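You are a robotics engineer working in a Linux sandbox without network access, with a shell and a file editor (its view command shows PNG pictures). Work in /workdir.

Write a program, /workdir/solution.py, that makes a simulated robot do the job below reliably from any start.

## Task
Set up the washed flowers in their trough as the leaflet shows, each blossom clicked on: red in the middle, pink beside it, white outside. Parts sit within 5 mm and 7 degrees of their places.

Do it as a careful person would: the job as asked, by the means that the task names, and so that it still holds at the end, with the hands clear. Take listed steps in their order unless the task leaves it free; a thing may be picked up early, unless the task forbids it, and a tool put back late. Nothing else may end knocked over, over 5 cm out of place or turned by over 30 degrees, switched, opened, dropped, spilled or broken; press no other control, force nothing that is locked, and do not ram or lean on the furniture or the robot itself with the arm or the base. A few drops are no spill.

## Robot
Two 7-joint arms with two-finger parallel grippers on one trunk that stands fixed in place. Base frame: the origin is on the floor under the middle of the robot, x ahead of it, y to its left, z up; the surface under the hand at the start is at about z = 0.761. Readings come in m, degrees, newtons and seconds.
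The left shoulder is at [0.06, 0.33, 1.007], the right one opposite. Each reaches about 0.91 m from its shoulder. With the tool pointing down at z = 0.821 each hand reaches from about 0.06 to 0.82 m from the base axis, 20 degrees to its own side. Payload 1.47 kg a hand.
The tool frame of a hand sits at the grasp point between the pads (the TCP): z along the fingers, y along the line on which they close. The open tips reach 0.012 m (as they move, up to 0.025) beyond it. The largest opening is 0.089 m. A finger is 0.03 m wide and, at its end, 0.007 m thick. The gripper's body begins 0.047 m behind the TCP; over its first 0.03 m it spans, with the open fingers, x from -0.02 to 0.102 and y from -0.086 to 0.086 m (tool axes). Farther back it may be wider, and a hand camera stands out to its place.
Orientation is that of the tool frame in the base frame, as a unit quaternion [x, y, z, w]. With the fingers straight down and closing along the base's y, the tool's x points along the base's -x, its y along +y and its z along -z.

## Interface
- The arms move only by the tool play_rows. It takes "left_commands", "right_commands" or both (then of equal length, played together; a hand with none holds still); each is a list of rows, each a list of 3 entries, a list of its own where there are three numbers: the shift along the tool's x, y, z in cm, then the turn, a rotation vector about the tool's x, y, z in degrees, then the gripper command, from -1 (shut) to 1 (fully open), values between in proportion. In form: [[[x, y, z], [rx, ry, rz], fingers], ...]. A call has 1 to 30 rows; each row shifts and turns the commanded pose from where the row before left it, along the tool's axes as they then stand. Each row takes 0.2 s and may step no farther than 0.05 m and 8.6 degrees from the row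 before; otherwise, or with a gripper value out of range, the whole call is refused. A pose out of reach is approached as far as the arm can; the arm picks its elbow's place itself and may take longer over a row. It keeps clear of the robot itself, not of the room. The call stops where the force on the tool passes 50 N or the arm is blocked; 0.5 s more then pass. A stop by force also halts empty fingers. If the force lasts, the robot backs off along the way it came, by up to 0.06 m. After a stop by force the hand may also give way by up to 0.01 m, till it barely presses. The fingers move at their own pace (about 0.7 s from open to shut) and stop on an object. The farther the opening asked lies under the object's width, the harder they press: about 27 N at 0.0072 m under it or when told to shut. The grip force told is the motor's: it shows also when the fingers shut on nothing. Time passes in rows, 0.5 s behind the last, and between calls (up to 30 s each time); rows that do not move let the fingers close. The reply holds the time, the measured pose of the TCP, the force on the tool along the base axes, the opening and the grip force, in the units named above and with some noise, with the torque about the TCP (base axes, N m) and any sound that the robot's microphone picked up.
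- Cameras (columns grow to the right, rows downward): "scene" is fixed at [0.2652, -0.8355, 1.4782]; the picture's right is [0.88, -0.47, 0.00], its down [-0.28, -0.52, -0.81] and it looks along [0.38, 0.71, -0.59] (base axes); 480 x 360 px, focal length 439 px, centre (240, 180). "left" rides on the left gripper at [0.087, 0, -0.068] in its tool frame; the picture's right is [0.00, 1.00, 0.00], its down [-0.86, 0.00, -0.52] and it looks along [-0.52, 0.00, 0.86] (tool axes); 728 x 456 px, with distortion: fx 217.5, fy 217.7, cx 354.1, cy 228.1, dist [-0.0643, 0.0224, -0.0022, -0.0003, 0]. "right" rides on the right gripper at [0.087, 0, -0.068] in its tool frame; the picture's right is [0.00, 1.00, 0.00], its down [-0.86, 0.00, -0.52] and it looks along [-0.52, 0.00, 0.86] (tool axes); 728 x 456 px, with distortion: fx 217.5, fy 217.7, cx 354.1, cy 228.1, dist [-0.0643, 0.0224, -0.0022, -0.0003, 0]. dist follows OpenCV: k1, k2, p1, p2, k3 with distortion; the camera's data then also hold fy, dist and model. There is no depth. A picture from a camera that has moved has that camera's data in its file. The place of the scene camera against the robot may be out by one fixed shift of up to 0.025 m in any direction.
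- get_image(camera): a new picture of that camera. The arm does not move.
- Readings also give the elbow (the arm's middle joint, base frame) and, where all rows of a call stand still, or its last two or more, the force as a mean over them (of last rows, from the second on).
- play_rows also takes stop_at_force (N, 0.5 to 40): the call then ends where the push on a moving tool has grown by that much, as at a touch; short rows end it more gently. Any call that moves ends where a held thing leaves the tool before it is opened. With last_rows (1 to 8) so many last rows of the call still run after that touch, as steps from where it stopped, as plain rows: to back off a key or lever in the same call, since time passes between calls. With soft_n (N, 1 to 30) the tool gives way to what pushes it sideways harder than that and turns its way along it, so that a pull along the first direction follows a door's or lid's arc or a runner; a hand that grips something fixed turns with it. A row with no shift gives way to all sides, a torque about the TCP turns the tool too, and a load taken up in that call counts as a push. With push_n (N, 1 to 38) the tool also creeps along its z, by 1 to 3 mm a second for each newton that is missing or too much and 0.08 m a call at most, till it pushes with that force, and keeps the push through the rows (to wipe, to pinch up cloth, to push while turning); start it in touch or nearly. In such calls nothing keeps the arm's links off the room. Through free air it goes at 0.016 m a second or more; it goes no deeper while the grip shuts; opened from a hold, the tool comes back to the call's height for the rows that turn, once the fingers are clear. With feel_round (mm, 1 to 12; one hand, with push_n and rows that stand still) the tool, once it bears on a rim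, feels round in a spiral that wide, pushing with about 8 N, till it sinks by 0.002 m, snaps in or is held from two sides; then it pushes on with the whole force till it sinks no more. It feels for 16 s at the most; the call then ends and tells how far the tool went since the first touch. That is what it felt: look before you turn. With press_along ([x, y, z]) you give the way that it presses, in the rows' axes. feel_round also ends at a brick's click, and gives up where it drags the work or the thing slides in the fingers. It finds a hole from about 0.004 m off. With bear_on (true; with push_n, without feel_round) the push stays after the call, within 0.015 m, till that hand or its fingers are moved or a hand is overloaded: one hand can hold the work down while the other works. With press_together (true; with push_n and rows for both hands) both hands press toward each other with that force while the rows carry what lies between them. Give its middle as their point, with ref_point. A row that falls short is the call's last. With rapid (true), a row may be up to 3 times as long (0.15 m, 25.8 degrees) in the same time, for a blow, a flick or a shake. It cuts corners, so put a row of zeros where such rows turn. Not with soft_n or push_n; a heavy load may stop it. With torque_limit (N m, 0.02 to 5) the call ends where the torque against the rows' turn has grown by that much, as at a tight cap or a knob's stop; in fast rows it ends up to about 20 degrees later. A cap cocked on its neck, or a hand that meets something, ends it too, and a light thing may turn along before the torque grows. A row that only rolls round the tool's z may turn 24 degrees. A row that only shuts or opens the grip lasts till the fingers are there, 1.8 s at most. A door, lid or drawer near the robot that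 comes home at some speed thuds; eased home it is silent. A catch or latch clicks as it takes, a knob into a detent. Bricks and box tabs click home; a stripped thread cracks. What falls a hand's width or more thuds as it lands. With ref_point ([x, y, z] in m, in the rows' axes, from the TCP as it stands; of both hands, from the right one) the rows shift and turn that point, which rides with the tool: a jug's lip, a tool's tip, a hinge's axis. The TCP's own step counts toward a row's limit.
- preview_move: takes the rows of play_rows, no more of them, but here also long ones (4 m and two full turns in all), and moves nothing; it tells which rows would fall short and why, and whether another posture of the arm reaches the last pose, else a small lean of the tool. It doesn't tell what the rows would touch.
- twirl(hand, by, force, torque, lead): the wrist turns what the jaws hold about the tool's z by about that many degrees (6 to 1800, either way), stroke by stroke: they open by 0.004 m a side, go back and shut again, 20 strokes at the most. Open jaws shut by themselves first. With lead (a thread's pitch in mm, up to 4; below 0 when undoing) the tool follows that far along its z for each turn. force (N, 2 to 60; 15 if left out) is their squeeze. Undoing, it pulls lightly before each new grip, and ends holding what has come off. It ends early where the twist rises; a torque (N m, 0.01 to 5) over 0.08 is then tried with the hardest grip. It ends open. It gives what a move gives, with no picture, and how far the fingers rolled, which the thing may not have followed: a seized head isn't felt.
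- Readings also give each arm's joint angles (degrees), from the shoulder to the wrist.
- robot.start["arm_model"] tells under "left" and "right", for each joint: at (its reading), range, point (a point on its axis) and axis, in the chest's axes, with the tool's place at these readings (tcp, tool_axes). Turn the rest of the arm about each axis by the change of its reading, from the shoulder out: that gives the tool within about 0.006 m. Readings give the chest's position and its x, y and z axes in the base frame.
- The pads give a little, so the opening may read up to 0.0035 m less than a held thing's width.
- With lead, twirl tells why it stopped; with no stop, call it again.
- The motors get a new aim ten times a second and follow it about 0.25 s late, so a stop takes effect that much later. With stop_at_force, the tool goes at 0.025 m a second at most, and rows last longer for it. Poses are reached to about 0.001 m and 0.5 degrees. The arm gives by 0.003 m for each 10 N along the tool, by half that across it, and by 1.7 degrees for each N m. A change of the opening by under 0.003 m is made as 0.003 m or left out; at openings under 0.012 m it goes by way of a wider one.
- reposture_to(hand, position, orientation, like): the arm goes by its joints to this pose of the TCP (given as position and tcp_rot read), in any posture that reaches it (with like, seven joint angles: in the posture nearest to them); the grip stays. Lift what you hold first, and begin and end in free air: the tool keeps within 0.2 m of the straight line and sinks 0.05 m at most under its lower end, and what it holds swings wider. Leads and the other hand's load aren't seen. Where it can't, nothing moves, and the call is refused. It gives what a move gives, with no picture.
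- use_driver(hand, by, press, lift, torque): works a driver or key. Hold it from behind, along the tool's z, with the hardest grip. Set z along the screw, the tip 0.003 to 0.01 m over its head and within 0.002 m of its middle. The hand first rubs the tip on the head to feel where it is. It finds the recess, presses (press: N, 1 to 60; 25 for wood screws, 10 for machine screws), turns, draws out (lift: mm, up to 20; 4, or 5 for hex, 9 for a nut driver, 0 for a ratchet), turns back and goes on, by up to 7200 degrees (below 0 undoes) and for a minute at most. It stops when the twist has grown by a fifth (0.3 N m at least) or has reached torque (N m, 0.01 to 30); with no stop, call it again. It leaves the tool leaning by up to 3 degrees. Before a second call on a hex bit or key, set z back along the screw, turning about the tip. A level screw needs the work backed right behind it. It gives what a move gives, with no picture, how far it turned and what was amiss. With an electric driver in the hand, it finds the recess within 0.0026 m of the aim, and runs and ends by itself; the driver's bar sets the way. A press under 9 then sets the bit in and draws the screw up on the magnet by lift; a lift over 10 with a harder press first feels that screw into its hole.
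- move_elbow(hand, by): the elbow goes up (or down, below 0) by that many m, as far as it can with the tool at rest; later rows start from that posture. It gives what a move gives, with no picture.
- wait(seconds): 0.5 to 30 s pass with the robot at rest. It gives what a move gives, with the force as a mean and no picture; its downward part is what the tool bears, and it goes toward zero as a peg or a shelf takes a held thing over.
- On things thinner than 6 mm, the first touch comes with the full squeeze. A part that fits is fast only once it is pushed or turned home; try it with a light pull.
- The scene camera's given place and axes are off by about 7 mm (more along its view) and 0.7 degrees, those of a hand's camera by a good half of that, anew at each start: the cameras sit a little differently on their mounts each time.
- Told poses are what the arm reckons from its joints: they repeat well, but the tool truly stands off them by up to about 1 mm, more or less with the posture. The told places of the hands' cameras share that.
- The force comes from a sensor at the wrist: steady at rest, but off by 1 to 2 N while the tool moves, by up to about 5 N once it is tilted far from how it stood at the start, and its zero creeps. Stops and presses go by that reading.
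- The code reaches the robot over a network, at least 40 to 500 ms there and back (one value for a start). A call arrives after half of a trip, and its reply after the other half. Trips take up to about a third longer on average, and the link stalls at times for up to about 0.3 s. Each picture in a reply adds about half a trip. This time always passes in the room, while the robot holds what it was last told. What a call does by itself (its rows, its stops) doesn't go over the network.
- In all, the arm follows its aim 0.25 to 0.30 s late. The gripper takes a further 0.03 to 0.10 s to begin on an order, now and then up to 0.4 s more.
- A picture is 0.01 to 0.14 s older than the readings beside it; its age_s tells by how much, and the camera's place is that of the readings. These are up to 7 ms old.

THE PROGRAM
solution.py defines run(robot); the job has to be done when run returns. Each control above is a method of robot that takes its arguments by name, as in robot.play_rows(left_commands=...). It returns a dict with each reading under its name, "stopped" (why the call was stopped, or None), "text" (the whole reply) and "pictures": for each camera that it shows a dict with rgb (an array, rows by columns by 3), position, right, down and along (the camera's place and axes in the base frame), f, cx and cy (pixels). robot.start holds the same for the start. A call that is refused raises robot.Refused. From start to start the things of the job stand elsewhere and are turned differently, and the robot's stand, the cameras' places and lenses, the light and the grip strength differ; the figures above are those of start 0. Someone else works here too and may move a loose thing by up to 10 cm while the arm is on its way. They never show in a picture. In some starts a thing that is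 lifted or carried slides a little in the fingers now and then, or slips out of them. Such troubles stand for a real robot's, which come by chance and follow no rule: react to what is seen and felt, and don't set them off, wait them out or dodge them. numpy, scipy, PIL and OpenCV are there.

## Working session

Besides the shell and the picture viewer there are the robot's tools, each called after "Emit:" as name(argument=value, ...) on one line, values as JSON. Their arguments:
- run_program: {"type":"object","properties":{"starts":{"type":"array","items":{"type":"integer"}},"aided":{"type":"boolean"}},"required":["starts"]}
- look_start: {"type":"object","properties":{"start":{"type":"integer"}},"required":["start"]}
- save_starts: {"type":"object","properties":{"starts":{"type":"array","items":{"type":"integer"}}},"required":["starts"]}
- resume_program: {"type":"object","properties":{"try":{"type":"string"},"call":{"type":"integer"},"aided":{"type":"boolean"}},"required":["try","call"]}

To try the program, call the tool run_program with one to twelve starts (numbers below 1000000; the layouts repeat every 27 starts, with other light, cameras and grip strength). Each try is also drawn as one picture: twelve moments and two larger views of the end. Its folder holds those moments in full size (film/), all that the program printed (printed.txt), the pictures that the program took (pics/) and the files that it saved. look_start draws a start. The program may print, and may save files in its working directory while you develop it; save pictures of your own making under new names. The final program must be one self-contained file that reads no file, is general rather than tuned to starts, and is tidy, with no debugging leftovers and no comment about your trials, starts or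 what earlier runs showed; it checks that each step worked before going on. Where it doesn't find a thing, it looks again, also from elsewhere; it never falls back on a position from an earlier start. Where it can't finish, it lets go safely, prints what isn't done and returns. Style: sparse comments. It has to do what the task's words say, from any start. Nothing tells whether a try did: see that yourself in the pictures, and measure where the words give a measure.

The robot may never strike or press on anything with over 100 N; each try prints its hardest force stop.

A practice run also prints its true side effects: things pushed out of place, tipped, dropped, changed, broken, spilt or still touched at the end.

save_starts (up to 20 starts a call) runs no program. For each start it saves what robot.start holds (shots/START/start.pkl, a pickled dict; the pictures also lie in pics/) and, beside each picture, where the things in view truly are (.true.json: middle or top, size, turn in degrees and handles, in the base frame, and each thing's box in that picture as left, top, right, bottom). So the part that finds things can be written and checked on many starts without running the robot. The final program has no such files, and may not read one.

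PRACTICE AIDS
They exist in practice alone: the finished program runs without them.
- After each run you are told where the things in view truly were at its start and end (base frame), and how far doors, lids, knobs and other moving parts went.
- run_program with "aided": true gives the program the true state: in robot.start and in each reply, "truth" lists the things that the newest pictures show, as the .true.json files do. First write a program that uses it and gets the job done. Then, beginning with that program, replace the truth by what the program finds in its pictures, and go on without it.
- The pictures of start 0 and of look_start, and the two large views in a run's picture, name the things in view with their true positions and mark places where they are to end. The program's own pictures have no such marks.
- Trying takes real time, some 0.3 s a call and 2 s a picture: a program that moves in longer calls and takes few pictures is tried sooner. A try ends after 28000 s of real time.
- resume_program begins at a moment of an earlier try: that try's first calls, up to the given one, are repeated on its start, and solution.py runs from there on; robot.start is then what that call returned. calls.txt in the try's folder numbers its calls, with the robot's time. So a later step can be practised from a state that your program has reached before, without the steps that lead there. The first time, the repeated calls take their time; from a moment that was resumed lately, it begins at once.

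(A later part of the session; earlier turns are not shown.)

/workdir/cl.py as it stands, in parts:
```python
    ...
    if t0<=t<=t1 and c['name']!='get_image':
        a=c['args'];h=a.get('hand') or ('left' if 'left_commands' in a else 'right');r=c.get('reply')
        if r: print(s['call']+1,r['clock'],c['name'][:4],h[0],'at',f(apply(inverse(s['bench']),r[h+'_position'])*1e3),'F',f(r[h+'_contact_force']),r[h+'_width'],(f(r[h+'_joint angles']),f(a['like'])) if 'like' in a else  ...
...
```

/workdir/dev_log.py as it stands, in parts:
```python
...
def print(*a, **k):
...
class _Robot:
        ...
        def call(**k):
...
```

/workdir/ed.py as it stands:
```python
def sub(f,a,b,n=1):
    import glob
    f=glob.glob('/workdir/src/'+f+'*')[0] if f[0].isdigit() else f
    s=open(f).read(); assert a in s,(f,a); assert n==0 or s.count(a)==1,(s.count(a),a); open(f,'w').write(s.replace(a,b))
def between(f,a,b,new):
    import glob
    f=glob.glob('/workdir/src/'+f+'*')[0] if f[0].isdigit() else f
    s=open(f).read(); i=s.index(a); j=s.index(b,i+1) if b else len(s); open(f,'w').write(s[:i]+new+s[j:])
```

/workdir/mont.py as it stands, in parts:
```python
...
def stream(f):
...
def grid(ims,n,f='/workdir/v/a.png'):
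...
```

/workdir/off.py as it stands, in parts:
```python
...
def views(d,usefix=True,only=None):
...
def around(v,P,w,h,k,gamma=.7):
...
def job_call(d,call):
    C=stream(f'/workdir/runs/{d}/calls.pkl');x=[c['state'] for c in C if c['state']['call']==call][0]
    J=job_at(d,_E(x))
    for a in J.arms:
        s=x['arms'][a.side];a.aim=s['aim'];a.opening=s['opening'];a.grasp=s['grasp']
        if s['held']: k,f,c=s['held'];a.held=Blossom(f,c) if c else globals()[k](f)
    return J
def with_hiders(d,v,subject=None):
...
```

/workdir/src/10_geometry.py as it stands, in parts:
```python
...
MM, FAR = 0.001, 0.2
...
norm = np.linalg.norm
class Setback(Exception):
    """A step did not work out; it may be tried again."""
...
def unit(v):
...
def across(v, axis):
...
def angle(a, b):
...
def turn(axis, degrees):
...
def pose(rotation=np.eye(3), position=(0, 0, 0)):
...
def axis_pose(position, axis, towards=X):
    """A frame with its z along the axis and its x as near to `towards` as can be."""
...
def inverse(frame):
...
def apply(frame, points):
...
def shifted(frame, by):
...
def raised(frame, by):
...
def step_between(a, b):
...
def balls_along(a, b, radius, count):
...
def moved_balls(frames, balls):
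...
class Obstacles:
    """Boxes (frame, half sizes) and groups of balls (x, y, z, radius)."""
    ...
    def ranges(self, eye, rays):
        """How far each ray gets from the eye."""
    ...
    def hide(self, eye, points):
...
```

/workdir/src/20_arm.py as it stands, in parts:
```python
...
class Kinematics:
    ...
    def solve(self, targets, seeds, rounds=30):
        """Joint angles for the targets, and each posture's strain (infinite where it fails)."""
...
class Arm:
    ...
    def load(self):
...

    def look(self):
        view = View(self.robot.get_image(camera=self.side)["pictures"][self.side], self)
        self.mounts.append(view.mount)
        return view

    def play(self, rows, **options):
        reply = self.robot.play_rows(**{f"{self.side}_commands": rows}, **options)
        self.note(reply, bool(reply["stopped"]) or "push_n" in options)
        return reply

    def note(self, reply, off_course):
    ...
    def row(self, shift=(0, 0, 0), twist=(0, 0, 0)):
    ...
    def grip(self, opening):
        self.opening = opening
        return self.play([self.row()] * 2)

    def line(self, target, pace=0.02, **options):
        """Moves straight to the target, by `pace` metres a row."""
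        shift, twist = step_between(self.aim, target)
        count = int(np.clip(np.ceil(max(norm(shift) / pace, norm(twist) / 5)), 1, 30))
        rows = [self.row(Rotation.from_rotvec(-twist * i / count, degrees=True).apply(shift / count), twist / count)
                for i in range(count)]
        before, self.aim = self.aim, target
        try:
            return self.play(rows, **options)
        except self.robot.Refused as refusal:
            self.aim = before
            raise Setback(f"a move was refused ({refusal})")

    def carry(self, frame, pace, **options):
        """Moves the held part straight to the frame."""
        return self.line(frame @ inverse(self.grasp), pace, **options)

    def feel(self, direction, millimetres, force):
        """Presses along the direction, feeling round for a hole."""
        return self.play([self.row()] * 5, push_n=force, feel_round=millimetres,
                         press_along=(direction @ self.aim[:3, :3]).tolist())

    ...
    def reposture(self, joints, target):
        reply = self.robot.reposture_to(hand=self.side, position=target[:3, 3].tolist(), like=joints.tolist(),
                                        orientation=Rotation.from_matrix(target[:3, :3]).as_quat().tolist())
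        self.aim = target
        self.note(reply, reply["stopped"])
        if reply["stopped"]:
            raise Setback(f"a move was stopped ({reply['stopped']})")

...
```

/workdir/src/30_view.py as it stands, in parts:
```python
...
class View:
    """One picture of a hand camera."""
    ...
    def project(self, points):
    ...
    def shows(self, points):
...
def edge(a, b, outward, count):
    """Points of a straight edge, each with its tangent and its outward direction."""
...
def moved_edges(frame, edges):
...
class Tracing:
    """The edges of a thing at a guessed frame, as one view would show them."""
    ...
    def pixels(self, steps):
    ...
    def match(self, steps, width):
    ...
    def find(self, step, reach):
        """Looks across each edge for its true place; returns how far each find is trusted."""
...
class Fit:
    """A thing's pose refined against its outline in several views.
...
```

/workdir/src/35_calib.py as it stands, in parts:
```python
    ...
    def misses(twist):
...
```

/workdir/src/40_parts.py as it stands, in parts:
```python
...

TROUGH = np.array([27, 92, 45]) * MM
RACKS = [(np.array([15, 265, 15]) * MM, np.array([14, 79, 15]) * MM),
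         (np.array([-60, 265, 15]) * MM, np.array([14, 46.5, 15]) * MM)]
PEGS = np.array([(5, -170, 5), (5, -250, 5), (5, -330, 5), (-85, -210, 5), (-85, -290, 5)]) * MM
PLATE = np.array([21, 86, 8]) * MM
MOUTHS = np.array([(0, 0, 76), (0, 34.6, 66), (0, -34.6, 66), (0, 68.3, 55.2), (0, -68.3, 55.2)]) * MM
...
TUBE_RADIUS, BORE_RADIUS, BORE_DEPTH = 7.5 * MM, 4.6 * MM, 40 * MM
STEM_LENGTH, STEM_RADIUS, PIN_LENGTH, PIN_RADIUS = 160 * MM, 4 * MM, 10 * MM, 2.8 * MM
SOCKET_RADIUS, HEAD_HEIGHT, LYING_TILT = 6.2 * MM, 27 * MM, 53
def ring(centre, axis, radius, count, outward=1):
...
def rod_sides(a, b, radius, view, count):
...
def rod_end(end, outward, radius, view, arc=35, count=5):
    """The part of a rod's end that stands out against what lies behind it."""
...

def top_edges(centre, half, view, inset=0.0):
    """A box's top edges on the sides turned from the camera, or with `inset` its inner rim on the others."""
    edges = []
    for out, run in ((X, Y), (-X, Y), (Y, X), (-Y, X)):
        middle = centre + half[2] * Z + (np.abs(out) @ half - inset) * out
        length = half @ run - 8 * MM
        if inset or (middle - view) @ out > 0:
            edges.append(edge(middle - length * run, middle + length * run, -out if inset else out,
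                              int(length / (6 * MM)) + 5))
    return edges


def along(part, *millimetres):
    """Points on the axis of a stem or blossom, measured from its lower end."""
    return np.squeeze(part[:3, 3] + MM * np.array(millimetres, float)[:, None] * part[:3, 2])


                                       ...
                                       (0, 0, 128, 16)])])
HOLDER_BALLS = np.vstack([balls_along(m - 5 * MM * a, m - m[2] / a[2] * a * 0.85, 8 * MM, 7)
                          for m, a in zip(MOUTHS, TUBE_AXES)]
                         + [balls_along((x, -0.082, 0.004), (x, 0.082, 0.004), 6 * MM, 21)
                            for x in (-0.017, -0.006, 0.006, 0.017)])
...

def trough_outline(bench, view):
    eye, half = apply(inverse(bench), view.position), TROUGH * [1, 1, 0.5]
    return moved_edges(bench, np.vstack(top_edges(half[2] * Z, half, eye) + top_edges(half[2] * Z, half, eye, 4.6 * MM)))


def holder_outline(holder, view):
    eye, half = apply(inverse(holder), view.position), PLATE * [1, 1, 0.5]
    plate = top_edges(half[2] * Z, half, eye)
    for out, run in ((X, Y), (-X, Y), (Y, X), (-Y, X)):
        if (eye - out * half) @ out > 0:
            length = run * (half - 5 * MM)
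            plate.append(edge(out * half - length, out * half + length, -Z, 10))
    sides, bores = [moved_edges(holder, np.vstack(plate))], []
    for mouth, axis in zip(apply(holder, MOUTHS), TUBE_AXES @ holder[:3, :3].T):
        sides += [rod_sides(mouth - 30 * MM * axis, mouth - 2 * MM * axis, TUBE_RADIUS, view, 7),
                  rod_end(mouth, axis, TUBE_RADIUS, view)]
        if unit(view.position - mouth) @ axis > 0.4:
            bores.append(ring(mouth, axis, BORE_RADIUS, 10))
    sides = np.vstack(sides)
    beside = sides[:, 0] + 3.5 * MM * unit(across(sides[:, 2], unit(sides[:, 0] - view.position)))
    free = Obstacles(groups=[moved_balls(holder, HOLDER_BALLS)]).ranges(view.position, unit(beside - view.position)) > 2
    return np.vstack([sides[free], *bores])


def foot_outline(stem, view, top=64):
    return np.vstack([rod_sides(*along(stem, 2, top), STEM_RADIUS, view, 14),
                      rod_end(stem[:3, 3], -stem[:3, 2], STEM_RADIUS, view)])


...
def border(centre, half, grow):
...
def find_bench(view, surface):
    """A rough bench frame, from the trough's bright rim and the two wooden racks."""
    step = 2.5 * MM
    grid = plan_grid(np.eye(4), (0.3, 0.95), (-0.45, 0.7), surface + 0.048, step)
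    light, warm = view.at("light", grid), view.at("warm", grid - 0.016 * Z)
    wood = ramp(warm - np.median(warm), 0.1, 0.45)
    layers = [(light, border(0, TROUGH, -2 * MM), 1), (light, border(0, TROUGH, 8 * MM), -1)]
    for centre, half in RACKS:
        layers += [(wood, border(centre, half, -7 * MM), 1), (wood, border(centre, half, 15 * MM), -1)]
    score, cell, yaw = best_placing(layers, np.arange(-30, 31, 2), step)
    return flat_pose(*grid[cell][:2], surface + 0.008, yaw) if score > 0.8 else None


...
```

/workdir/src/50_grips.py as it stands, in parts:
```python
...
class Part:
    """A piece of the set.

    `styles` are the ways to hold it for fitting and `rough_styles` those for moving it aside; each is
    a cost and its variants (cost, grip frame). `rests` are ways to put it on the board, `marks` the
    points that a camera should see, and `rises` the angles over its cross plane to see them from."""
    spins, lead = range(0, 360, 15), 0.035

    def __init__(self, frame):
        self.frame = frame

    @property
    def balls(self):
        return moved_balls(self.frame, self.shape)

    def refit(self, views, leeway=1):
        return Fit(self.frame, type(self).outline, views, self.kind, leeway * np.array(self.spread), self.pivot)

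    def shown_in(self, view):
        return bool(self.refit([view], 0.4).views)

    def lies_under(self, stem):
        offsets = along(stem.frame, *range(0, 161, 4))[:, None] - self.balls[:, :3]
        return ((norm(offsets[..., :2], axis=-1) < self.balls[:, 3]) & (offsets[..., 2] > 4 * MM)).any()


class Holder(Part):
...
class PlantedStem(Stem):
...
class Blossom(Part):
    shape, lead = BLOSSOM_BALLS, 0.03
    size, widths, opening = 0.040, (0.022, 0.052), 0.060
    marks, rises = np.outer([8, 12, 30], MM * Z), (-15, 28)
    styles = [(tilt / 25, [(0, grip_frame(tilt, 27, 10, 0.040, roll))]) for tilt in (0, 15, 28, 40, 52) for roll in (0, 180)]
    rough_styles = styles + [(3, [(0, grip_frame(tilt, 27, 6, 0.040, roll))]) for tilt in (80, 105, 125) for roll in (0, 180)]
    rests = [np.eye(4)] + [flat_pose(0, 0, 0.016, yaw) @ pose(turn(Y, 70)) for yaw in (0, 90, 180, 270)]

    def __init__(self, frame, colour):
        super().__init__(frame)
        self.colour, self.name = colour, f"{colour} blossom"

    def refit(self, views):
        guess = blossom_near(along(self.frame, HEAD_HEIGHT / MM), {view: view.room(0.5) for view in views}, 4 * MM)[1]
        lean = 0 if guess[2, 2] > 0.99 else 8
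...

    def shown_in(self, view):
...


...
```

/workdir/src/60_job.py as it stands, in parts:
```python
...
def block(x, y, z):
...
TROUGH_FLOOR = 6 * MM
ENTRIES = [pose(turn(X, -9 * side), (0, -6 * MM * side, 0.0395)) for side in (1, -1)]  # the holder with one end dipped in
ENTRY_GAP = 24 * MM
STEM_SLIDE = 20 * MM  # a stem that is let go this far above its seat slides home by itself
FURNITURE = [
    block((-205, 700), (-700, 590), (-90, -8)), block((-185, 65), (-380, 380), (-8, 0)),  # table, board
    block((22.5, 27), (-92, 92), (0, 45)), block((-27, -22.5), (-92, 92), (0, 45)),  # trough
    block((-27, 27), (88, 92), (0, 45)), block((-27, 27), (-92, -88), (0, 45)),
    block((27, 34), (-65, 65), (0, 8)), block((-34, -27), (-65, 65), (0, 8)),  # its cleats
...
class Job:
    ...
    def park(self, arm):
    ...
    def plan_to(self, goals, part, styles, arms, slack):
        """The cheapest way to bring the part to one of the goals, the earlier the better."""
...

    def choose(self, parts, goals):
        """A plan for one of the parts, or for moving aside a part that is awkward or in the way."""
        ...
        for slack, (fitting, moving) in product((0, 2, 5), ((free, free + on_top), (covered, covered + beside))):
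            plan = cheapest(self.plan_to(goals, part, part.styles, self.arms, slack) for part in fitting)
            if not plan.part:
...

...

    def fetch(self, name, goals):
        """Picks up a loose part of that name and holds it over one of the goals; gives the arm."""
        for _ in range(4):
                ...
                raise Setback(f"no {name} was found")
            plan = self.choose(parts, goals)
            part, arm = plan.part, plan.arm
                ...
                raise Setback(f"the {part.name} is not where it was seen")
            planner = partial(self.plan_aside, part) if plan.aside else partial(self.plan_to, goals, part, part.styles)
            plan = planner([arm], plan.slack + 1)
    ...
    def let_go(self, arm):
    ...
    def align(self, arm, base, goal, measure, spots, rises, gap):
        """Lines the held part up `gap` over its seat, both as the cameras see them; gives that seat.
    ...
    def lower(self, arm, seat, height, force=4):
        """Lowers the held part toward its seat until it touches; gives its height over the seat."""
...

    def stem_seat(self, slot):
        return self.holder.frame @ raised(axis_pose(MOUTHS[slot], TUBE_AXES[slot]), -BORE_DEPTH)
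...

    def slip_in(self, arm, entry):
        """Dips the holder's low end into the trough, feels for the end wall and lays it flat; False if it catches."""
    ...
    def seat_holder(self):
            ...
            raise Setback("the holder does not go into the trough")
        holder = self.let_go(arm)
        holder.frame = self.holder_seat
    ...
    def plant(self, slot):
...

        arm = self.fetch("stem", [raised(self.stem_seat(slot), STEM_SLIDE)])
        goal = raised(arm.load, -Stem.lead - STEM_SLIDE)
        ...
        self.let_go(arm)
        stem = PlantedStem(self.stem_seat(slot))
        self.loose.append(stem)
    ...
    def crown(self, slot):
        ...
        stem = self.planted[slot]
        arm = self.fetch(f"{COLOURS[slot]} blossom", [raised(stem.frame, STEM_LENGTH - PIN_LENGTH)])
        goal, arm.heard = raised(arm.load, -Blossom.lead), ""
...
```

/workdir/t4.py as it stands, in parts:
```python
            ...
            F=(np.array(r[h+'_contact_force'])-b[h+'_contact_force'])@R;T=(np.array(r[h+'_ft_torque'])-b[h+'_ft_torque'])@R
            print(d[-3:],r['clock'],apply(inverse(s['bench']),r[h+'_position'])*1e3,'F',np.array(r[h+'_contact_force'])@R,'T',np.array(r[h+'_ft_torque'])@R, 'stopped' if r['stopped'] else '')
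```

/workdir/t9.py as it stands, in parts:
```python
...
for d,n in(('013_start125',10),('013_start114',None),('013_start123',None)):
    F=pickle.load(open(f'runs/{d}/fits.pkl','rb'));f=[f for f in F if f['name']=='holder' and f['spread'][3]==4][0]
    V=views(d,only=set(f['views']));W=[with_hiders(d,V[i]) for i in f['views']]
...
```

View /workdir/v/a.png

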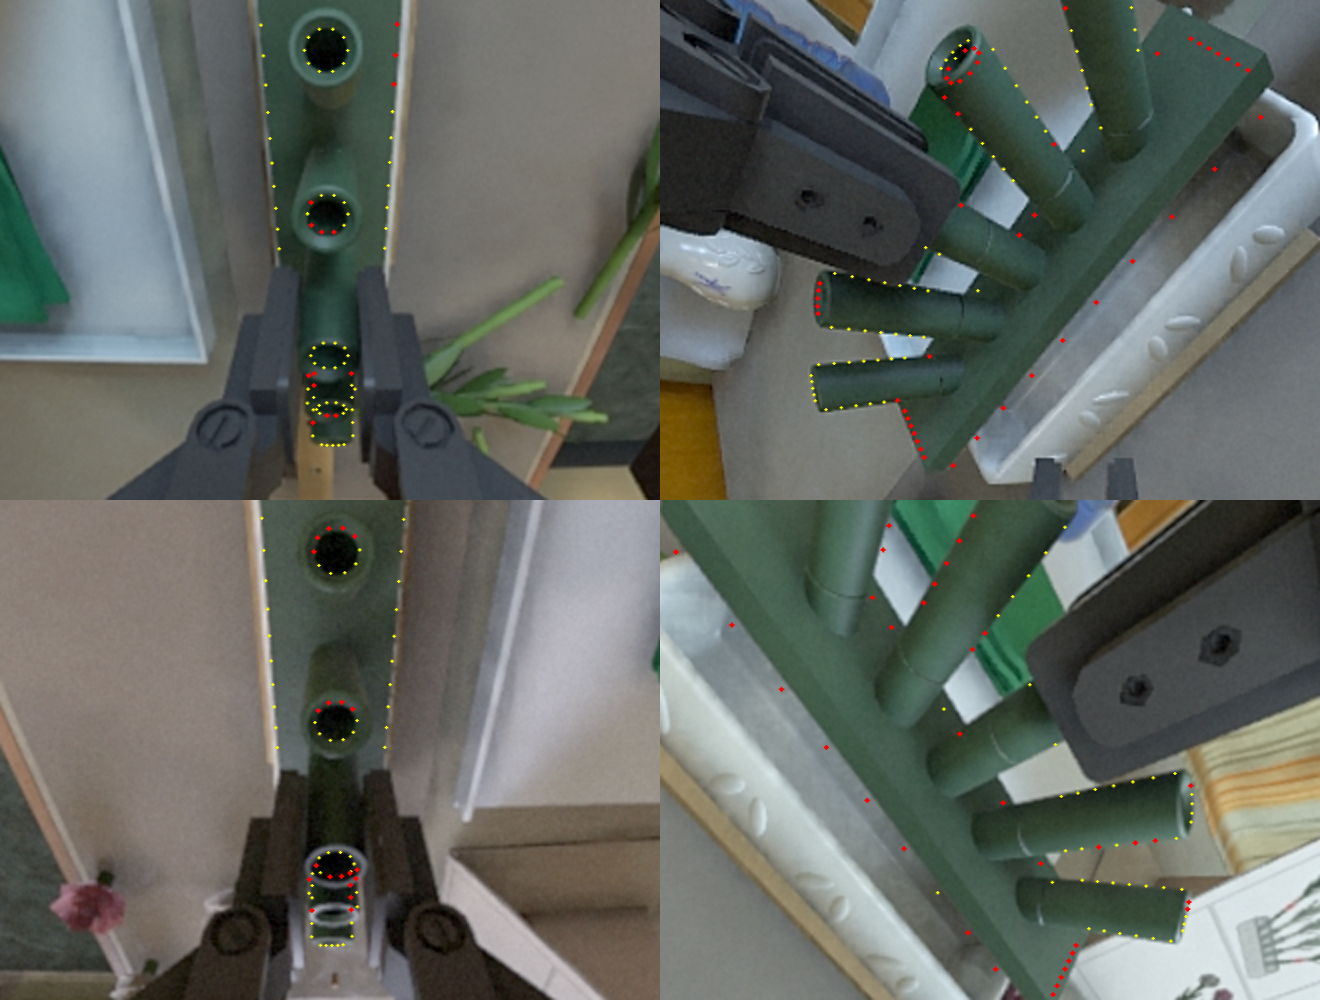

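```bash
cd /workdir && cat > t10.py <<'E'
from off import *
import os
P0=np.array([21,86,0,8, 76,34.6,66,68.3,55.2, 11.3,22.6, 7.5,4.6]);names='hx hy zb zt z0 y1 z1 y2 z2 a1 a2 R r'.split()
def outline(holder,view,P,keep=None):
    hx,hy,zb,zt,z0,y1,z1,y2,z2=P[:9]*MM;a1,a2=P[9:11];R,r=P[11:]*MM
    eye,half=apply(inverse(holder),view.position),np.array([hx,hy,(zt-zb)/2])
    plate=top_edges((zt+zb)/2*Z,half,eye)
    plate=[p[np.linspace(0,len(p)-1,2).astype(int)] for p in plate];plate=[np.linspace(p[0],p[1],12) for p in plate]
    for out,run in ((X,Y),(-X,Y),(Y,X),(-Y,X)):
        if (eye-out*half)@out>0:
            length=run*(half-5*MM);plate.append(edge(out*half-length+zb*Z,out*half+length+zb*Z,-Z,12))
    sides,bores=[moved_edges(holder,np.vstack(plate))],[]
    M=np.array([(0,0,z0),(0,y1,z1),(0,-y1,z1),(0,y2,z2),(0,-y2,z2)]);A=np.array([turn(X,-l)@Z for l in(0,a1,-a1,a2,-a2)])
    for mouth,axis in zip(apply(holder,M),A@holder[:3,:3].T):
        sides+=[rod_sides(mouth-30*MM*axis,mouth-2*MM*axis,R,view,7),rod_end(mouth,axis,R,view)]
        if unit(view.position-mouth)@axis>0.4: bores.append(ring(mouth,axis,r,10))
    sides=np.vstack(sides)
    if keep is None:
        beside=sides[:,0]+3.5*MM*unit(across(sides[:,2],unit(sides[:,0]-view.position)))
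        keep=Obstacles(groups=[moved_balls(holder,HOLDER_BALLS)]).ranges(view.position,unit(beside-view.position))>2
        n=12*len(plate);keep[:n]=~Obstacles(groups=[moved_balls(holder,HOLDER_BALLS[:35])]).hide(view.position,sides[:n,0])
    outline.keep=keep
    return np.vstack([sides[keep],*bores])
S=[];rng=np.random.default_rng(0)
for d in sorted(os.listdir('runs')):
    if not d.startswith(('012','013')): continue
    F=[f for f in pickle.load(open(f'runs/{d}/fits.pkl','rb')) if f['name']=='holder' and 2<=len(f['views'])<=3]
    F=[f for f in F if f['spread'][3]==4][:1]+F[:1]
    V=views(d,only={i for f in F for i in f['views']})
    for f in F:
        W=[V[i] if f['spread'][3]!=4 else with_hiders(d,V[i]) for i in f['views']];S.append([f['frame'],W,[t for v in W for t in v.truth if 'holder' in t['name']],f['spread'][3]==4])
P=P0.copy();P[2]=1.5;P[3]=9
for it in range(5):
    H=np.eye(13)*1.;g=np.zeros(13);H[4,4]=1e9;sup=[];E=[]
    for s in S:
        fit=Fit(s[0],partial(outline,P=P),s[1],'dark',[2,2,2,2,2,1],.06);s[0]=fit.frame;sup.append(fit.support);rows=[];res=[]
        if s[2]: E.append([*(along(s[0],38)-s[2][0]['centre'])*1e3,angle(s[0][:3,2],Z)-s[2][0]['tilt']])
        for v in s[1]:
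            e=outline(s[0],v,P);keep=outline.keep;sh=v.shows(e[:,0]);t=Tracing(v,s[0],e[sh],'dark');z=np.zeros(6);tr=t.find(z,3);m=t.misses(z)
            try: Jp=np.array([((v.project(outline(s[0],v,P+.01*k,keep)[sh,0])-t.pixels(z))*t.normals).sum(1)/.01 for k in np.eye(13)]).T
            except Exception: continue
            Jx=(t.misses(.01*np.eye(6))-m).T/.01;w=np.sqrt(tr)/(1+(m/1.2)**2)
            rows.append(np.c_[Jx,Jp]*w[:,None]);res.append(m*w)
        J=np.vstack(rows);r=np.hstack(res);Q=np.linalg.qr(J[:,:6])[0];Jp=J[:,6:]-Q@(Q.T@J[:,6:]);H+=Jp.T@Jp;g+=Jp.T@r
    P=P-np.linalg.solve(H,g);print(np.mean(sup[::2]).round(2),np.mean(sup[1::2]).round(2),P,np.mean(E,0),np.std(E,0))
E
python t10.py
```

```text
0.64 0.62 [20.91 86.04  2.45 10.03 76.   34.53 66.25 68.31 55.34 11.25 21.78  7.62  4.44] [ 0.13  0.09 -0.59  1.05] [0.53 0.6  0.81 0.75]
0.7 0.68 [20.77 85.99  3.09 11.11 76.   34.48 66.49 68.31 55.51 11.12 21.25  7.69  4.31] [ 0.13  0.08 -0.8   0.79] [0.48 0.57 0.82 0.72]
0.74 0.73 [20.67 85.98  3.36 11.87 76.   34.46 66.59 68.32 55.59 11.04 21.05  7.73  4.24] [ 0.11  0.09 -1.01  0.55] [0.45 0.58 0.82 0.7 ]
0.76 0.76 [20.64 86.    3.47 12.21 76.   34.44 66.64 68.33 55.64 10.97 20.95  7.74  4.2 ] [ 0.11  0.1  -1.17  0.44] [0.43 0.56 0.8  0.65]
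0.77 0.77 [20.63 86.03  3.54 12.35 76.   34.43 66.67 68.34 55.67 10.92 20.94  7.75  4.18] [ 0.12  0.1  -1.26  0.39] [0.43 0.55 0.78 0.61]
```

```bash
cd /workdir && sed -i 's/^P=P0.copy.*/P=np.array([20.63,86,2.2,11.1,74.7,34.4,65.4,68.35,54.4,10.9,20.9,7.75,4.2])/; s/range(5):$/range(4):/' t10.py && cat >> t10.py <<'E'
print(np.mean(E[::2],0),np.mean(E[1::2],0))
ims=[]
for s in (S[-4],S[-3],S[22],S[23]):
    v=s[1][1];e=outline(s[0],v,P);e=e[v.shows(e[:,0])];t=Tracing(v,s[0],e,'dark');tr=t.find(np.zeros(6),1.5);ok=(abs(t.misses(np.zeros(6)))<1.2)&(tr>0)
    im,dr=around(v,along(s[0],30),330,250,2);dr(e[ok,0],(0,255,255));dr(e[~ok,0],(0,0,255),r=2);ims.append(im)
grid(ims,2)
E
python t10.py
```

```text
0.77 0.77 [20.63 86.03  2.27 11.13 74.7  34.41 65.39 68.35 54.39 10.87 20.92  7.75  4.17] [ 0.11  0.1  -0.04  0.33] [0.41 0.53 0.76 0.49]
0.77 0.78 [20.64 86.06  2.3  11.14 74.7  34.42 65.39 68.36 54.39 10.85 20.92  7.75  4.16] [ 0.12  0.1  -0.04  0.35] [0.42 0.55 0.76 0.55]
0.78 0.77 [20.64 86.07  2.32 11.14 74.7  34.42 65.39 68.36 54.4  10.85 20.91  7.75  4.16] [ 0.13  0.11 -0.05  0.35] [0.42 0.55 0.76 0.55]
0.78 0.77 [20.65 86.09  2.34 11.13 74.7  34.42 65.39 68.36 54.41 10.85 20.91  7.75  4.15] [ 0.13  0.11 -0.06  0.35] [0.42 0.55 0.76 0.56]
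[ 0.19  0.27 -0.1   0.5 ] [ 0.06 -0.06 -0.02  0.2 ]
```

View /workdir/v/a.png

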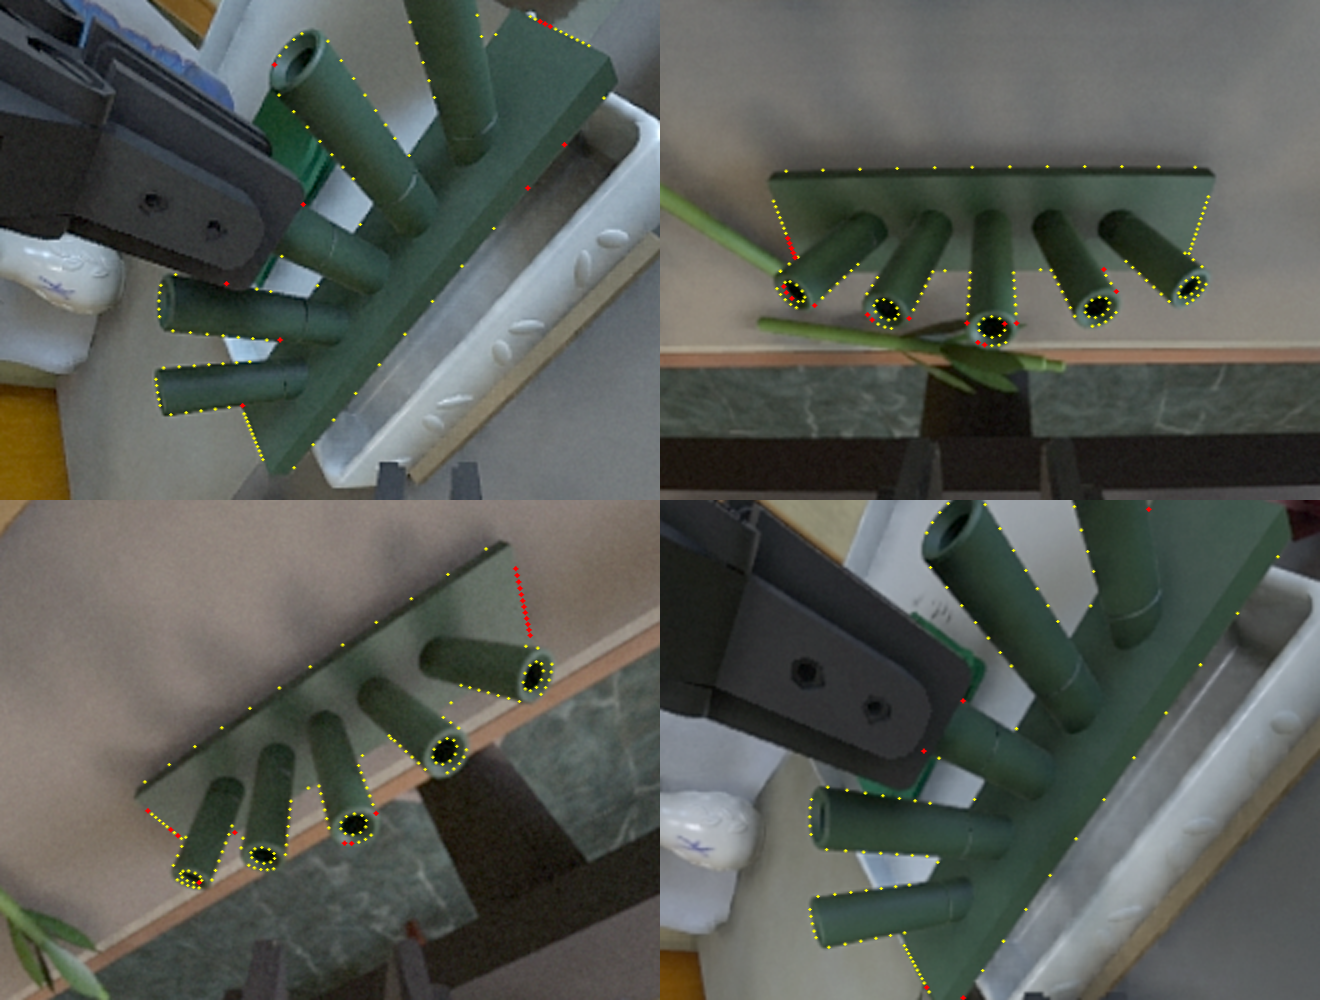

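```bash
cd /workdir && cat > t11.py <<'E'
from off import *
import os
def outline(bench,view,P):
    cx,cy,rho,rin=P*MM;E=[]
    for out,run in ((X,Y),(-X,Y),(Y,X),(-Y,X)):
        c=np.array([cx,cy,0]);a,b=apply(bench,[out*c+(0.045-rho)*Z+s*run*(c-6*MM) for s in(-1,1)]);o=bench[:3,:3]@out;n=19 if run[1] else 8
        e=rod_sides(a,b,rho,view,n);i=rod_sides(a,b,rin,view,n)
        if (a-view.position)@o>0: E.append(e[e[:,2]@o>0])
        if (a-view.position)@o<0 or BOTH: E.append(i[i[:,2]@o<0])
    return np.vstack(E)
S=[]
for d in sorted(os.listdir('runs')):
    if not d.startswith(('012','013')): continue
    f=[f for f in pickle.load(open(f'runs/{d}/fits.pkl','rb')) if f['name']=='trough'][0]
    V=views(d,only=set(f['views']));W=[V[i] for i in f['views']]
    t=[t for v in W for t in v.truth if 'trough' in t['name']][0];S.append([f['frame'],W,t])
def err(s): return [*(along(s[0],22.5)-s[2]['centre'])*1e3,(np.degrees(np.arctan2(s[0][1,1],s[0][0,1]))-s[2]['yaw']+90)%180-90]
E=[err(s) for s in S];print('old',np.mean(E,0),np.std(E,0),np.mean([Fit(s[0],trough_outline,s[1],'light',[2,2,2,0,0,1]).support for s in S]))
for BOTH in(0,1):
  P=np.array([25.,90,2.5,2.5])
  for it in range(4):
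    H=np.eye(4)*10.;g=np.zeros(4);sup=[]
    for s in S:
        fit=Fit(s[0],partial(outline,P=P),s[1],'light',[2,2,2,0,0,1]);s[0]=fit.frame;sup.append(fit.support);rows=[];res=[]
        for v in s[1]:
            e=outline(s[0],v,P);sh=v.shows(e[:,0])
            if sh.sum()<6: continue
            t=Tracing(v,s[0],e[sh],'light');z=np.zeros(6);tr=t.find(z,2);m=t.misses(z)
            try: Jp=np.array([((v.project(outline(s[0],v,P+.01*k)[sh,0])-t.pixels(z))*t.normals).sum(1)/.01 for k in np.eye(4)]).T
            except Exception: continue
            Jx=(t.misses(.01*np.eye(6))-m).T/.01;w=np.sqrt(tr)/(1+(m/1.)**2)
            rows.append(np.c_[Jx[:,[0,1,2,5]],Jp]*w[:,None]);res.append(m*w)
        J=np.vstack(rows);r=np.hstack(res);Q=np.linalg.qr(J[:,:4])[0];Jp=J[:,4:]-Q@(Q.T@J[:,4:]);H+=Jp.T@Jp;g+=Jp.T@r
    P=P-np.linalg.solve(H,g);E=[err(s) for s in S];print(BOTH,np.mean(sup).round(2),P,np.mean(E,0),np.std(E,0))
E
python t11.py
```

```text
old [ 0.11 -0.61 -0.18  0.11] [0.56 0.55 0.57 0.28] 0.8099405491101244
0 0.91 [25.04 90.    2.75  2.77] [ 0.5  -0.41  0.86  0.09] [0.61 0.51 0.53 0.28]
0 0.92 [25.07 90.03  2.87  2.92] [ 0.37 -0.34  0.78  0.07] [0.6  0.48 0.5  0.29]
0 0.92 [25.1  90.08  2.93  3.02] [ 0.31 -0.34  0.73  0.06] [0.6  0.52 0.5  0.29]
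0 0.92 [25.12 90.12  2.97  3.08] [ 0.28 -0.32  0.66  0.05] [0.59 0.54 0.52 0.29]
1 0.83 [24.86 89.94  2.61  2.36] [ 0.32 -0.51  1.24  0.09] [0.62 0.52 0.5  0.28]
1 0.83 [24.75 89.89  2.69  2.25] [ 0.32 -0.53  1.34  0.09] [0.61 0.54 0.49 0.28]
1 0.83 [24.67 89.85  2.75  2.18] [ 0.33 -0.51  1.41  0.1 ] [0.61 0.55 0.5  0.28]
1 0.83 [24.62 89.83  2.79  2.13] [ 0.33 -0.52  1.47  0.1 ] [0.6  0.56 0.5  0.28]
```

```bash
cd /workdir && cat > t12.py <<'E'
from off import *
import os
R={k:[] for k in range(5)}
for d in sorted(os.listdir('runs')):
    if not d.startswith(('013')): continue
    x=stream(f'runs/{d}/log2.pkl')[-1]['extra']
    for k,f in x['planted'].items():
        g=inverse(raised(x['bench'],.006))@f;R[k].append([*g[:3,3]*1e3,*np.degrees(np.arcsin(g[:2,2])),*along(g,39)*1e3])
for k in R: print(k,np.mean(R[k],0),np.std(R[k],0))
E
python t12.py
```

```text
0 [-0.29 -0.05 35.49  0.02 -0.06 -0.28 -0.09 74.49] [0.61 1.51 0.71 0.26 0.38 0.66 1.35 0.71]
1 [-0.16 26.43 26.28  0.02 12.91 -0.15 35.14 64.29] [0.96 1.37 1.07 0.44 0.38 0.84 1.36 1.06]
2 [  0.18 -26.71  26.62  -0.23 -12.51   0.02 -35.16  64.69] [1.18 1.   0.64 0.48 0.45 0.96 0.97 0.63]
3 [-0.86 53.17 17.43  0.07 23.6  -0.81 68.78 53.16] [1.2  1.89 1.44 0.66 0.97 1.17 1.54 1.44]
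4 [ -0.69 -53.5   17.51  -0.12 -23.71  -0.77 -69.19  53.21] [1.19 1.19 0.75 0.48 0.19 1.09 1.29 0.77]
```

```bash
cd /workdir && cat > e.py <<'E'
from ed import *
sub('40','''TROUGH = np.array([27, 92, 45]) * MM
''','''RIM, RIM_RADIUS = np.array([25.1, 90.1, 42.6]) * MM, 3 * MM
''')
between('40','PLATE = np','STEM_LENGTH, STEM','''PLATE, PLATE_FOOT = np.array([20.7, 86.1, 11.1]) * MM, 2.3 * MM
MOUTHS = np.array([(0, 0, 74.7), (0, 34.4, 65.4), (0, -34.4, 65.4), (0, 68.4, 54.4), (0, -68.4, 54.4)]) * MM
TUBE_LEANS = np.array([0, 10.9, -10.9, 21, -21])
TUBE_AXES = np.array([turn(X, -lean) @ Z for lean in TUBE_LEANS])
TUBE_RADIUS, BORE_RADIUS, BORE_DEPTH = 7.75 * MM, 4.2 * MM, 39.5 * MM
''')
between('40','def top_edges','def along','''def sides_of(corner):
    """The sides of a level rectangle about the z axis, short of its corners: their ends and outward direction."""
    for out, run in ((X, Y), (-X, Y), (Y, X), (-Y, X)):
        middle, half = corner * (out + Z), run * (corner - 6 * MM)
        yield middle - half, middle + half, out


''')
between('40','def trough_outline','def foot_outline','''def trough_outline(bench, view):
    edges = np.vstack([rod_sides(*apply(bench, [a, b]), RIM_RADIUS, view, 19 if out[0] else 9) for a, b, out in sides_of(RIM)])
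    return edges[edges[:, 2, 2] > 0]


def holder_outline(holder, view):
    eye, plate, tubes, bores = apply(inverse(holder), view.position), [], [], []
    for a, b, out in sides_of(PLATE):
        down = (PLATE_FOOT - PLATE[2]) * Z
        plate.append(edge(a + down, b + down, -Z, 12) if (eye - a) @ out > 0 else edge(a, b, out, 12))
    for mouth, axis in zip(apply(holder, MOUTHS), TUBE_AXES @ holder[:3, :3].T):
        tubes += [rod_sides(mouth - 30 * MM * axis, mouth - 2 * MM * axis, TUBE_RADIUS, view, 7),
                  rod_end(mouth, axis, TUBE_RADIUS, view)]
        if unit(view.position - mouth) @ axis > 0.4:
            bores.append(ring(mouth, axis, BORE_RADIUS, 10))
    plate, tubes = moved_edges(holder, np.vstack(plate)), np.vstack(tubes)
    hidden = Obstacles(groups=[moved_balls(holder, TUBE_BALLS)]).hide(view.position, plate[:, 0])
    beside = tubes[:, 0] + 3.5 * MM * unit(across(tubes[:, 2], unit(tubes[:, 0] - view.position)))
    free = Obstacles(groups=[moved_balls(holder, HOLDER_BALLS)]).ranges(view.position, unit(beside - view.position)) > 2
    return np.vstack([plate[~hidden], tubes[free], *bores])


''')
between('40','HOLDER_BALLS = ','BLOSSOM_BALLS','''TUBE_BALLS = np.vstack([balls_along(m - 5 * MM * a, m - m[2] / a[2] * a * 0.8, 8 * MM, 7) for m, a in zip(MOUTHS, TUBE_AXES)])
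HOLDER_BALLS = np.vstack([TUBE_BALLS] + [balls_along((x, -0.082, 0.0062), (x, 0.082, 0.0062), 6 * MM, 21)
                                         for x in (-0.0165, -0.0055, 0.0055, 0.0165)])
''')
sub('40','border(0, TROUGH, -2 * MM), 1), (light, border(0, TROUGH, 8 * MM)','border(0, RIM, 0), 1), (light, border(0, RIM, 10 * MM)')
sub('60','''    block((22.5, 27), (-92, 92), (0, 45)), block((-27, -22.5), (-92, 92), (0, 45)),  # trough
    block((-27, 27), (88, 92), (0, 45)), block((-27, 27), (-92, -88), (0, 45)),''','''    block((22, 28), (-93, 93), (0, 45)), block((-28, -22), (-93, 93), (0, 45)),  # trough
    block((-28, 28), (87, 93), (0, 45)), block((-28, 28), (-93, -87), (0, 45)),''')
between('60','ENTRIES = ','STEM_SLIDE','')
between('60','    def slip_in','        holder = self.let_go(arm)','''    def slip_in(self, arm, seat):
        """Dips one end of the holder into the trough, feels for the end wall and lays it flat; False if it catches."""
        end = seat[:3, 1] * np.sign(seat[:3, 1] @ (arm.kinematics.points[0] - seat[:3, 3]))
        entry = axis_pose(seat[:3, 3] + 0.0385 * Z - 5 * MM * end, Z + 0.16 * end, seat[:3, 0])
        arm.carry(raised(entry, 0.022), 2 * MM)
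        if self.lower(arm, entry, 0) > 3 * MM:
            return False
        arm.carry(shifted(entry, 8.5 * MM * end), MM, stop_at_force=3)
        arm.carry(shifted(arm.load, -0.02 * Z - 0.5 * MM * end), 1.4 * MM, stop_at_force=10)
        if step_between(arm.load, entry)[0][2] < 0.015:
            return False
        seat = shifted(seat, across(arm.load[:3, 3] - seat[:3, 3], Z))
        return any(self.lower(arm, seat, -MM, force) < 7 * MM for force in (5, 10))

    def seat_holder(self):
        def measure(holder, bench, views):
            fit = Fit(holder, holder_outline, views, "dark", [3, 3, 3, 4, 4, 1.5], 0.06)
            hiders = Obstacles(groups=[moved_balls(fit.frame, HOLDER_BALLS)])
            return fit, Fit(bench, trough_outline, views, "light", [0.7, 0.7, 0.4, 0, 0, 0.3], 0.045, hiders)

        arm = self.fetch("holder", self.holder_seat)
        goal = raised(arm.load, -Holder.lead)
        spots = apply(self.bench, border(0.051 * Z, RIM, 2 * MM)[::12])
        for aside in (0, 1.3, -1.3, 2.6, -2.6):
            seat = self.align(arm, self.bench, goal, measure, spots, (30, 50), Holder.lead)
            self.park(arm.other)
            if self.slip_in(arm, shifted(seat, aside * MM * self.bench[:3, 0])):
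                break
            arm.carry(shifted(arm.load, (seat[2, 3] + Holder.lead - arm.load[2, 3]) * Z), 4 * MM)
            arm.carry(raised(seat, Holder.lead), 4 * MM)
        else:
            raise Setback("the holder does not go into the trough")
''')
sub('60','def choose(self, parts, goals)','def choose(self, parts, goal)')
sub('60','self.plan_to(goals, part, part.styles, self.arms, slack)','self.plan_to([goal], part, part.styles, self.arms, slack)')
sub('60','''def fetch(self, name, goals):
        """Picks up a loose part of that name and holds it over one of the goals; gives the arm."""''','''def fetch(self, name, goal):
        """Picks up a loose part of that name and holds it over the goal; gives the arm."""''')
sub('60','self.choose(parts, goals)','self.choose(parts, goal)')
sub('60','partial(self.plan_to, goals, part','partial(self.plan_to, [goal], part')
sub('60','self.fetch("stem", [raised(self.stem_seat(slot), STEM_SLIDE)])','self.fetch("stem", raised(self.stem_seat(slot), STEM_SLIDE))')
sub('60','[raised(stem.frame, STEM_LENGTH - PIN_LENGTH)])','raised(stem.frame, STEM_LENGTH - PIN_LENGTH))')
sub('50','range(0, 360, 15), 0.035','range(0, 360, 15), 0.062')
between('60','    def stem_seat','    def slip_in','''    def stem_seat(self, slot, sag=0.0):
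        """A stem's frame at the bottom of its tube; once let go, it leans farther by the share STEM_SAG."""
        return self.holder.frame @ raised(pose(turn(X, -(1 + sag) * TUBE_LEANS[slot]), MOUTHS[slot]), -BORE_DEPTH)

    def stands_in(self, stem, slot):
        return norm(along(stem, 40, 160) - along(self.stem_seat(slot, STEM_SAG), 40, 160), axis=1).max() < 9 * MM

''')
sub('60','PlantedStem(self.stem_seat(slot))','PlantedStem(self.stem_seat(slot, STEM_SAG))')
sub('60','FURNITURE = [','STEM_SAG = 0.14\nFURNITURE = [')
sub('20','''        try:
            return self.play(rows, **options)
        except self.robot.Refused as refusal:
            self.aim = before
            raise Setback(f"a move was refused ({refusal})")
''','''        self.play(rows, **options)
        shift, twist = step_between(self.frame, self.aim)
        if norm(shift) > 8 * MM or norm(twist) > 5:
            self.aim = self.frame
            raise Setback(f"the {self.side} arm fell short")
''')
sub('20','''        before, self.aim = self.aim, target
''','''        self.aim = target
''')
sub('20','''    def look(self):
        view = View(self.robot.get_image(camera=self.side)["pictures"][self.side], self)''','''    def call(self, control, **arguments):
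        try:
            return control(**arguments)
        except self.robot.Refused as refusal:
            self.aim = self.frame
            raise Setback(f"the robot refused a call ({refusal})")

    def look(self):
        view = View(self.call(self.robot.get_image, camera=self.side)["pictures"][self.side], self)''')
sub('20','''        reply = self.robot.play_rows(**{f"{self.side}_commands": rows}, **options)
        self.note(reply, bool(reply["stopped"]) or "push_n" in options)
        return reply
''','''        reply = self.call(self.robot.play_rows, **{f"{self.side}_commands": rows}, **options)
        self.note(reply, reply["stopped"] or "push_n" in options)
''')
sub('20','        return self.play([self.row()] * 2)','        self.play([self.row()] * 2)')
sub('20','        return self.line(frame @','        self.line(frame @')
sub('20','''        return self.play([self.row()] * 5, push_n=force, feel_round=millimetres,
                         press_along''','''        self.play([self.row()] * 5, push_n=force, feel_round=millimetres, press_along''')
E
python e.py; grep -n "TROUGH\b" src/*.py; cat > t13.py <<'E'
from off import *
import os,re
from collections import Counter
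N=Counter();W=[]
for d in sorted(os.listdir('runs')):
    if not d.startswith('013'): continue
    for c in stream(f'runs/{d}/calls.pkl'):
        r=c.get('reply')
        if not r: continue
        for l in r['text'].splitlines():
            if not re.match(r'(clock|left_|right_|chest)',l) and 'joints allow' not in l: N[re.sub(r'-?[\d.]+','#',l)[:110].replace('left','').replace('right','')]+=1
        if c['name']=='play_rows' and not r['stopped'] and 'push_n' not in c['args']:
            h='left' if 'left_commands' in c['args'] else 'right'
            f=pose(Rotation.from_quat(r[h+'_tcp_rot']).as_matrix(),r[h+'_position']);s,t=step_between(f,c['state']['arms'][h]['aim']);W.append((round(norm(s)*1e3,1),round(norm(t),1),d,r['clock']))
for k,n in N.most_common(25): print(n,k)
print(sorted(W)[-5:],sorted(W,key=lambda w:w[1])[-3:])
E
python t13.py | sed 's/np.float64//g'
```

```text
1739 taken
249 stops so far: #, the hardest at # N
99 stopped in row # ( hand): the force on the tool changed by as much as was asked; the commanded pose now l
83 the  tool went since the first touch: [#, #, #]
64 stopped in row # ( hand): the force on the tool changed by as much as was asked; the commanded pose now li
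60 heard: snap
42 stopped in row # ( hand): it sank and bears again, or is held from two sides; the commanded pose is now t
13 stopped in row # ( hand): it sank and bears again, or is held from two sides; the commanded pose is now th
2 stopped in row # ( hand): the held thing  the tool; the commanded pose is now the measured one
1 stopped ( hand): the force on the tool passed its limit at # N (the readings are from after the stop); the
1 heard: thud
[((8.3), (1.4), '013_start122', 659.8), ((8.3), (1.7), '013_start122', 578.7), ((8.7), (1.0), '013_start119', 1635.4), ((8.8), (0.8), '013_start119', 1624.1), ((9.2), (0.6), '013_start119', 1634.2)] [((7.5), (1.6), '013_start122', 595.0), ((8.1), (1.6), '013_start122', 635.4), ((8.3), (1.7), '013_start122', 578.7)]
```

```bash
cd /workdir && cat > t14.py <<'E'
from off import *
import os
for d in sorted(os.listdir('runs')):
    if not d.startswith('013'): continue
    last={'left':0,'right':0}
    for c in stream(f'runs/{d}/calls.pkl'):
        r=c.get('reply');a=c['args']
        if not r or c['name']=='get_image': continue
        h=a.get('hand') or ('left' if 'left_commands' in a else 'right')
        if r['stopped'] or 'push_n' in a: last[h]=0;continue
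        aim=a['position'] if 'position' in a else c['state']['arms'][h]['aim'][:3,3]
        e=(np.array(r[h+'_position'])-aim)*1e3
        if norm(e)>last[h]+2.2: print(d[-3:],r['clock'],c['name'][:4],h[0],e,r[h+'_contact_force'],np.round(r[h+'_joint angles']),[k for k in a if 'comm' not in k and c['name'][0]=='p'])
        last[h]=norm(e)
E
python t14.py | tail -40
```

```text
110 988.4 play r [-0.78 -1.31 -6.92] [-0.3, -1.3, -0.3] [ 27.  26.   4.  75.  -2.  76. 119.] []
114 127.6 play l [0.59 0.09 2.96] [-0.9, 1.0, 2.7] [ 26.  40.  -2.  80.   1.  60. 113.] ['stop_at_force']
118 738.3 play r [-1.13  0.75 -7.79] [0.0, -0.3, 0.0] [ 13.  18.  -2.  99.  29.  38. 147.] []
118 792.8 play r [-0.71  2.01 -7.07] [-0.3, 0.0, 0.2] [ 14.  19.  -4.  96.  28.  42. 148.] []
118 846.0 play r [-1.96  1.74 -6.12] [-0.6, -0.2, 0.0] [ 15.  18.  -5.  97.  29.  42. 148.] []
119 1385.9 play r [-0.57 -0.38 -7.55] [0.6, 0.0, 0.3] [31. 36.  0. 72.  1. 44. -4.] []
119 1514.7 play l [-0.83 -0.74 -7.2 ] [0.2, 0.2, -0.1] [  8.  27.   2.  83.  28.  60. 124.] []
119 1624.1 play r [-1.05  0.26 -8.75] [0.3, -0.6, 0.6] [25. 38. -1. 65.  7. 60.  2.] []
119 1977.8 play r [ 2.61 -1.32  0.27] [3.8, -0.5, 2.5] [ 13.  45.  -4.  62.  39.  71. -50.] []
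120 754.7 play r [-1.57  1.84 -1.45] [0.0, 0.3, -0.3] [ 42.  36.  -1.  86.  -9.  67. 141.] []
120 1196.2 play r [-1.37  0.2  -5.86] [0.0, 0.1, -0.3] [  22.   28.    4.   76.    6.   72. -120.] []
120 1250.5 play r [-0.25  0.66 -7.36] [-0.2, 0.2, -0.4] [  18.   30.    8.   73.    5.   74. -120.] []
122 578.7 play r [ 0.04 -0.45 -8.24] [-0.3, -0.4, -0.2] [  28.   38.   14.   66.  -28.   56. -132.] []
122 635.4 play r [-0.7   0.58 -8.09] [-0.2, 0.0, 0.0] [  26.   37.   17.   66.  -28.   56. -132.] []
123 132.8 play r [-0.37  1.45  2.87] [-0.2, 0.8, 1.5] [ 12.  48.   6.  66.   4.  64. 107.] ['stop_at_force']
125 172.9 play r [ 0.17 -2.43  0.1 ] [0.1, -0.5, -1.7] [ 27.  24.   4.  97.   0.  59. 121.] []
126 692.3 play r [-1.1   0.44 -8.07] [0.7, 0.3, -0.5] [13. 33.  7. 71. 11. 60. -5.] []
```

```bash
cd /workdir && python - <<'E'
from off import *
for d,t0,t1 in(('013_start118',728,741),('013_start126',684,694)):
  for c in stream(f'runs/{d}/calls.pkl'):
    r=c.get('reply');a=c['args']
    if r and c['name']!='get_image' and t0<r['clock']<t1:
        h=a.get('hand') or ('left' if 'left_commands' in a else 'right');rows=a.get(h+'_commands')
        print(r['clock'],c['name'][:4],h[0],np.array(r[h+'_position'])*1e3,c['state']['arms'][h]['aim'][:3,3]*1e3,r[h+'_width'],rows and (len(rows),np.round(rows[0][0],2),np.round(rows[0][1],2),round(rows[0][2],2)),r['stopped'] and r['stopped'][:40],list(c['state']['held']))
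E
```

```text
736.4 play r [ 696.2 -155.1  982. ] [ 696.6 -155.2  982.2] 0.0452 (5, array([0., 0., 0.]), array([0., 0., 0.]), -1.0) None ['right']
738.3 play r [ 695.5 -158.4  995.8] [ 696.63 -159.15 1003.59] 0.0452 (6, array([-0.17,  0.  , -0.32]), array([0.06, 0.13, 0.11]), -1.0) None ['right']
740.2 repo l [618.8 -78.4 959.7] [617.63 -81.38 970.38] 0.018 None None ['right']
690.3 play r [709.7 -64.5 991.5] [709.4 -64.8 991.8] 0.0448 (5, array([0., 0., 0.]), array([0., 0., 0.]), -1.0) None ['right']
692.3 play r [ 707.6  -70.5 1005.5] [ 708.7   -70.94 1013.57] 0.0448 (6, array([ 0.07,  0.01, -0.38]), array([ 0.03, -0.11,  0.02]), -1.0) None ['right']
```

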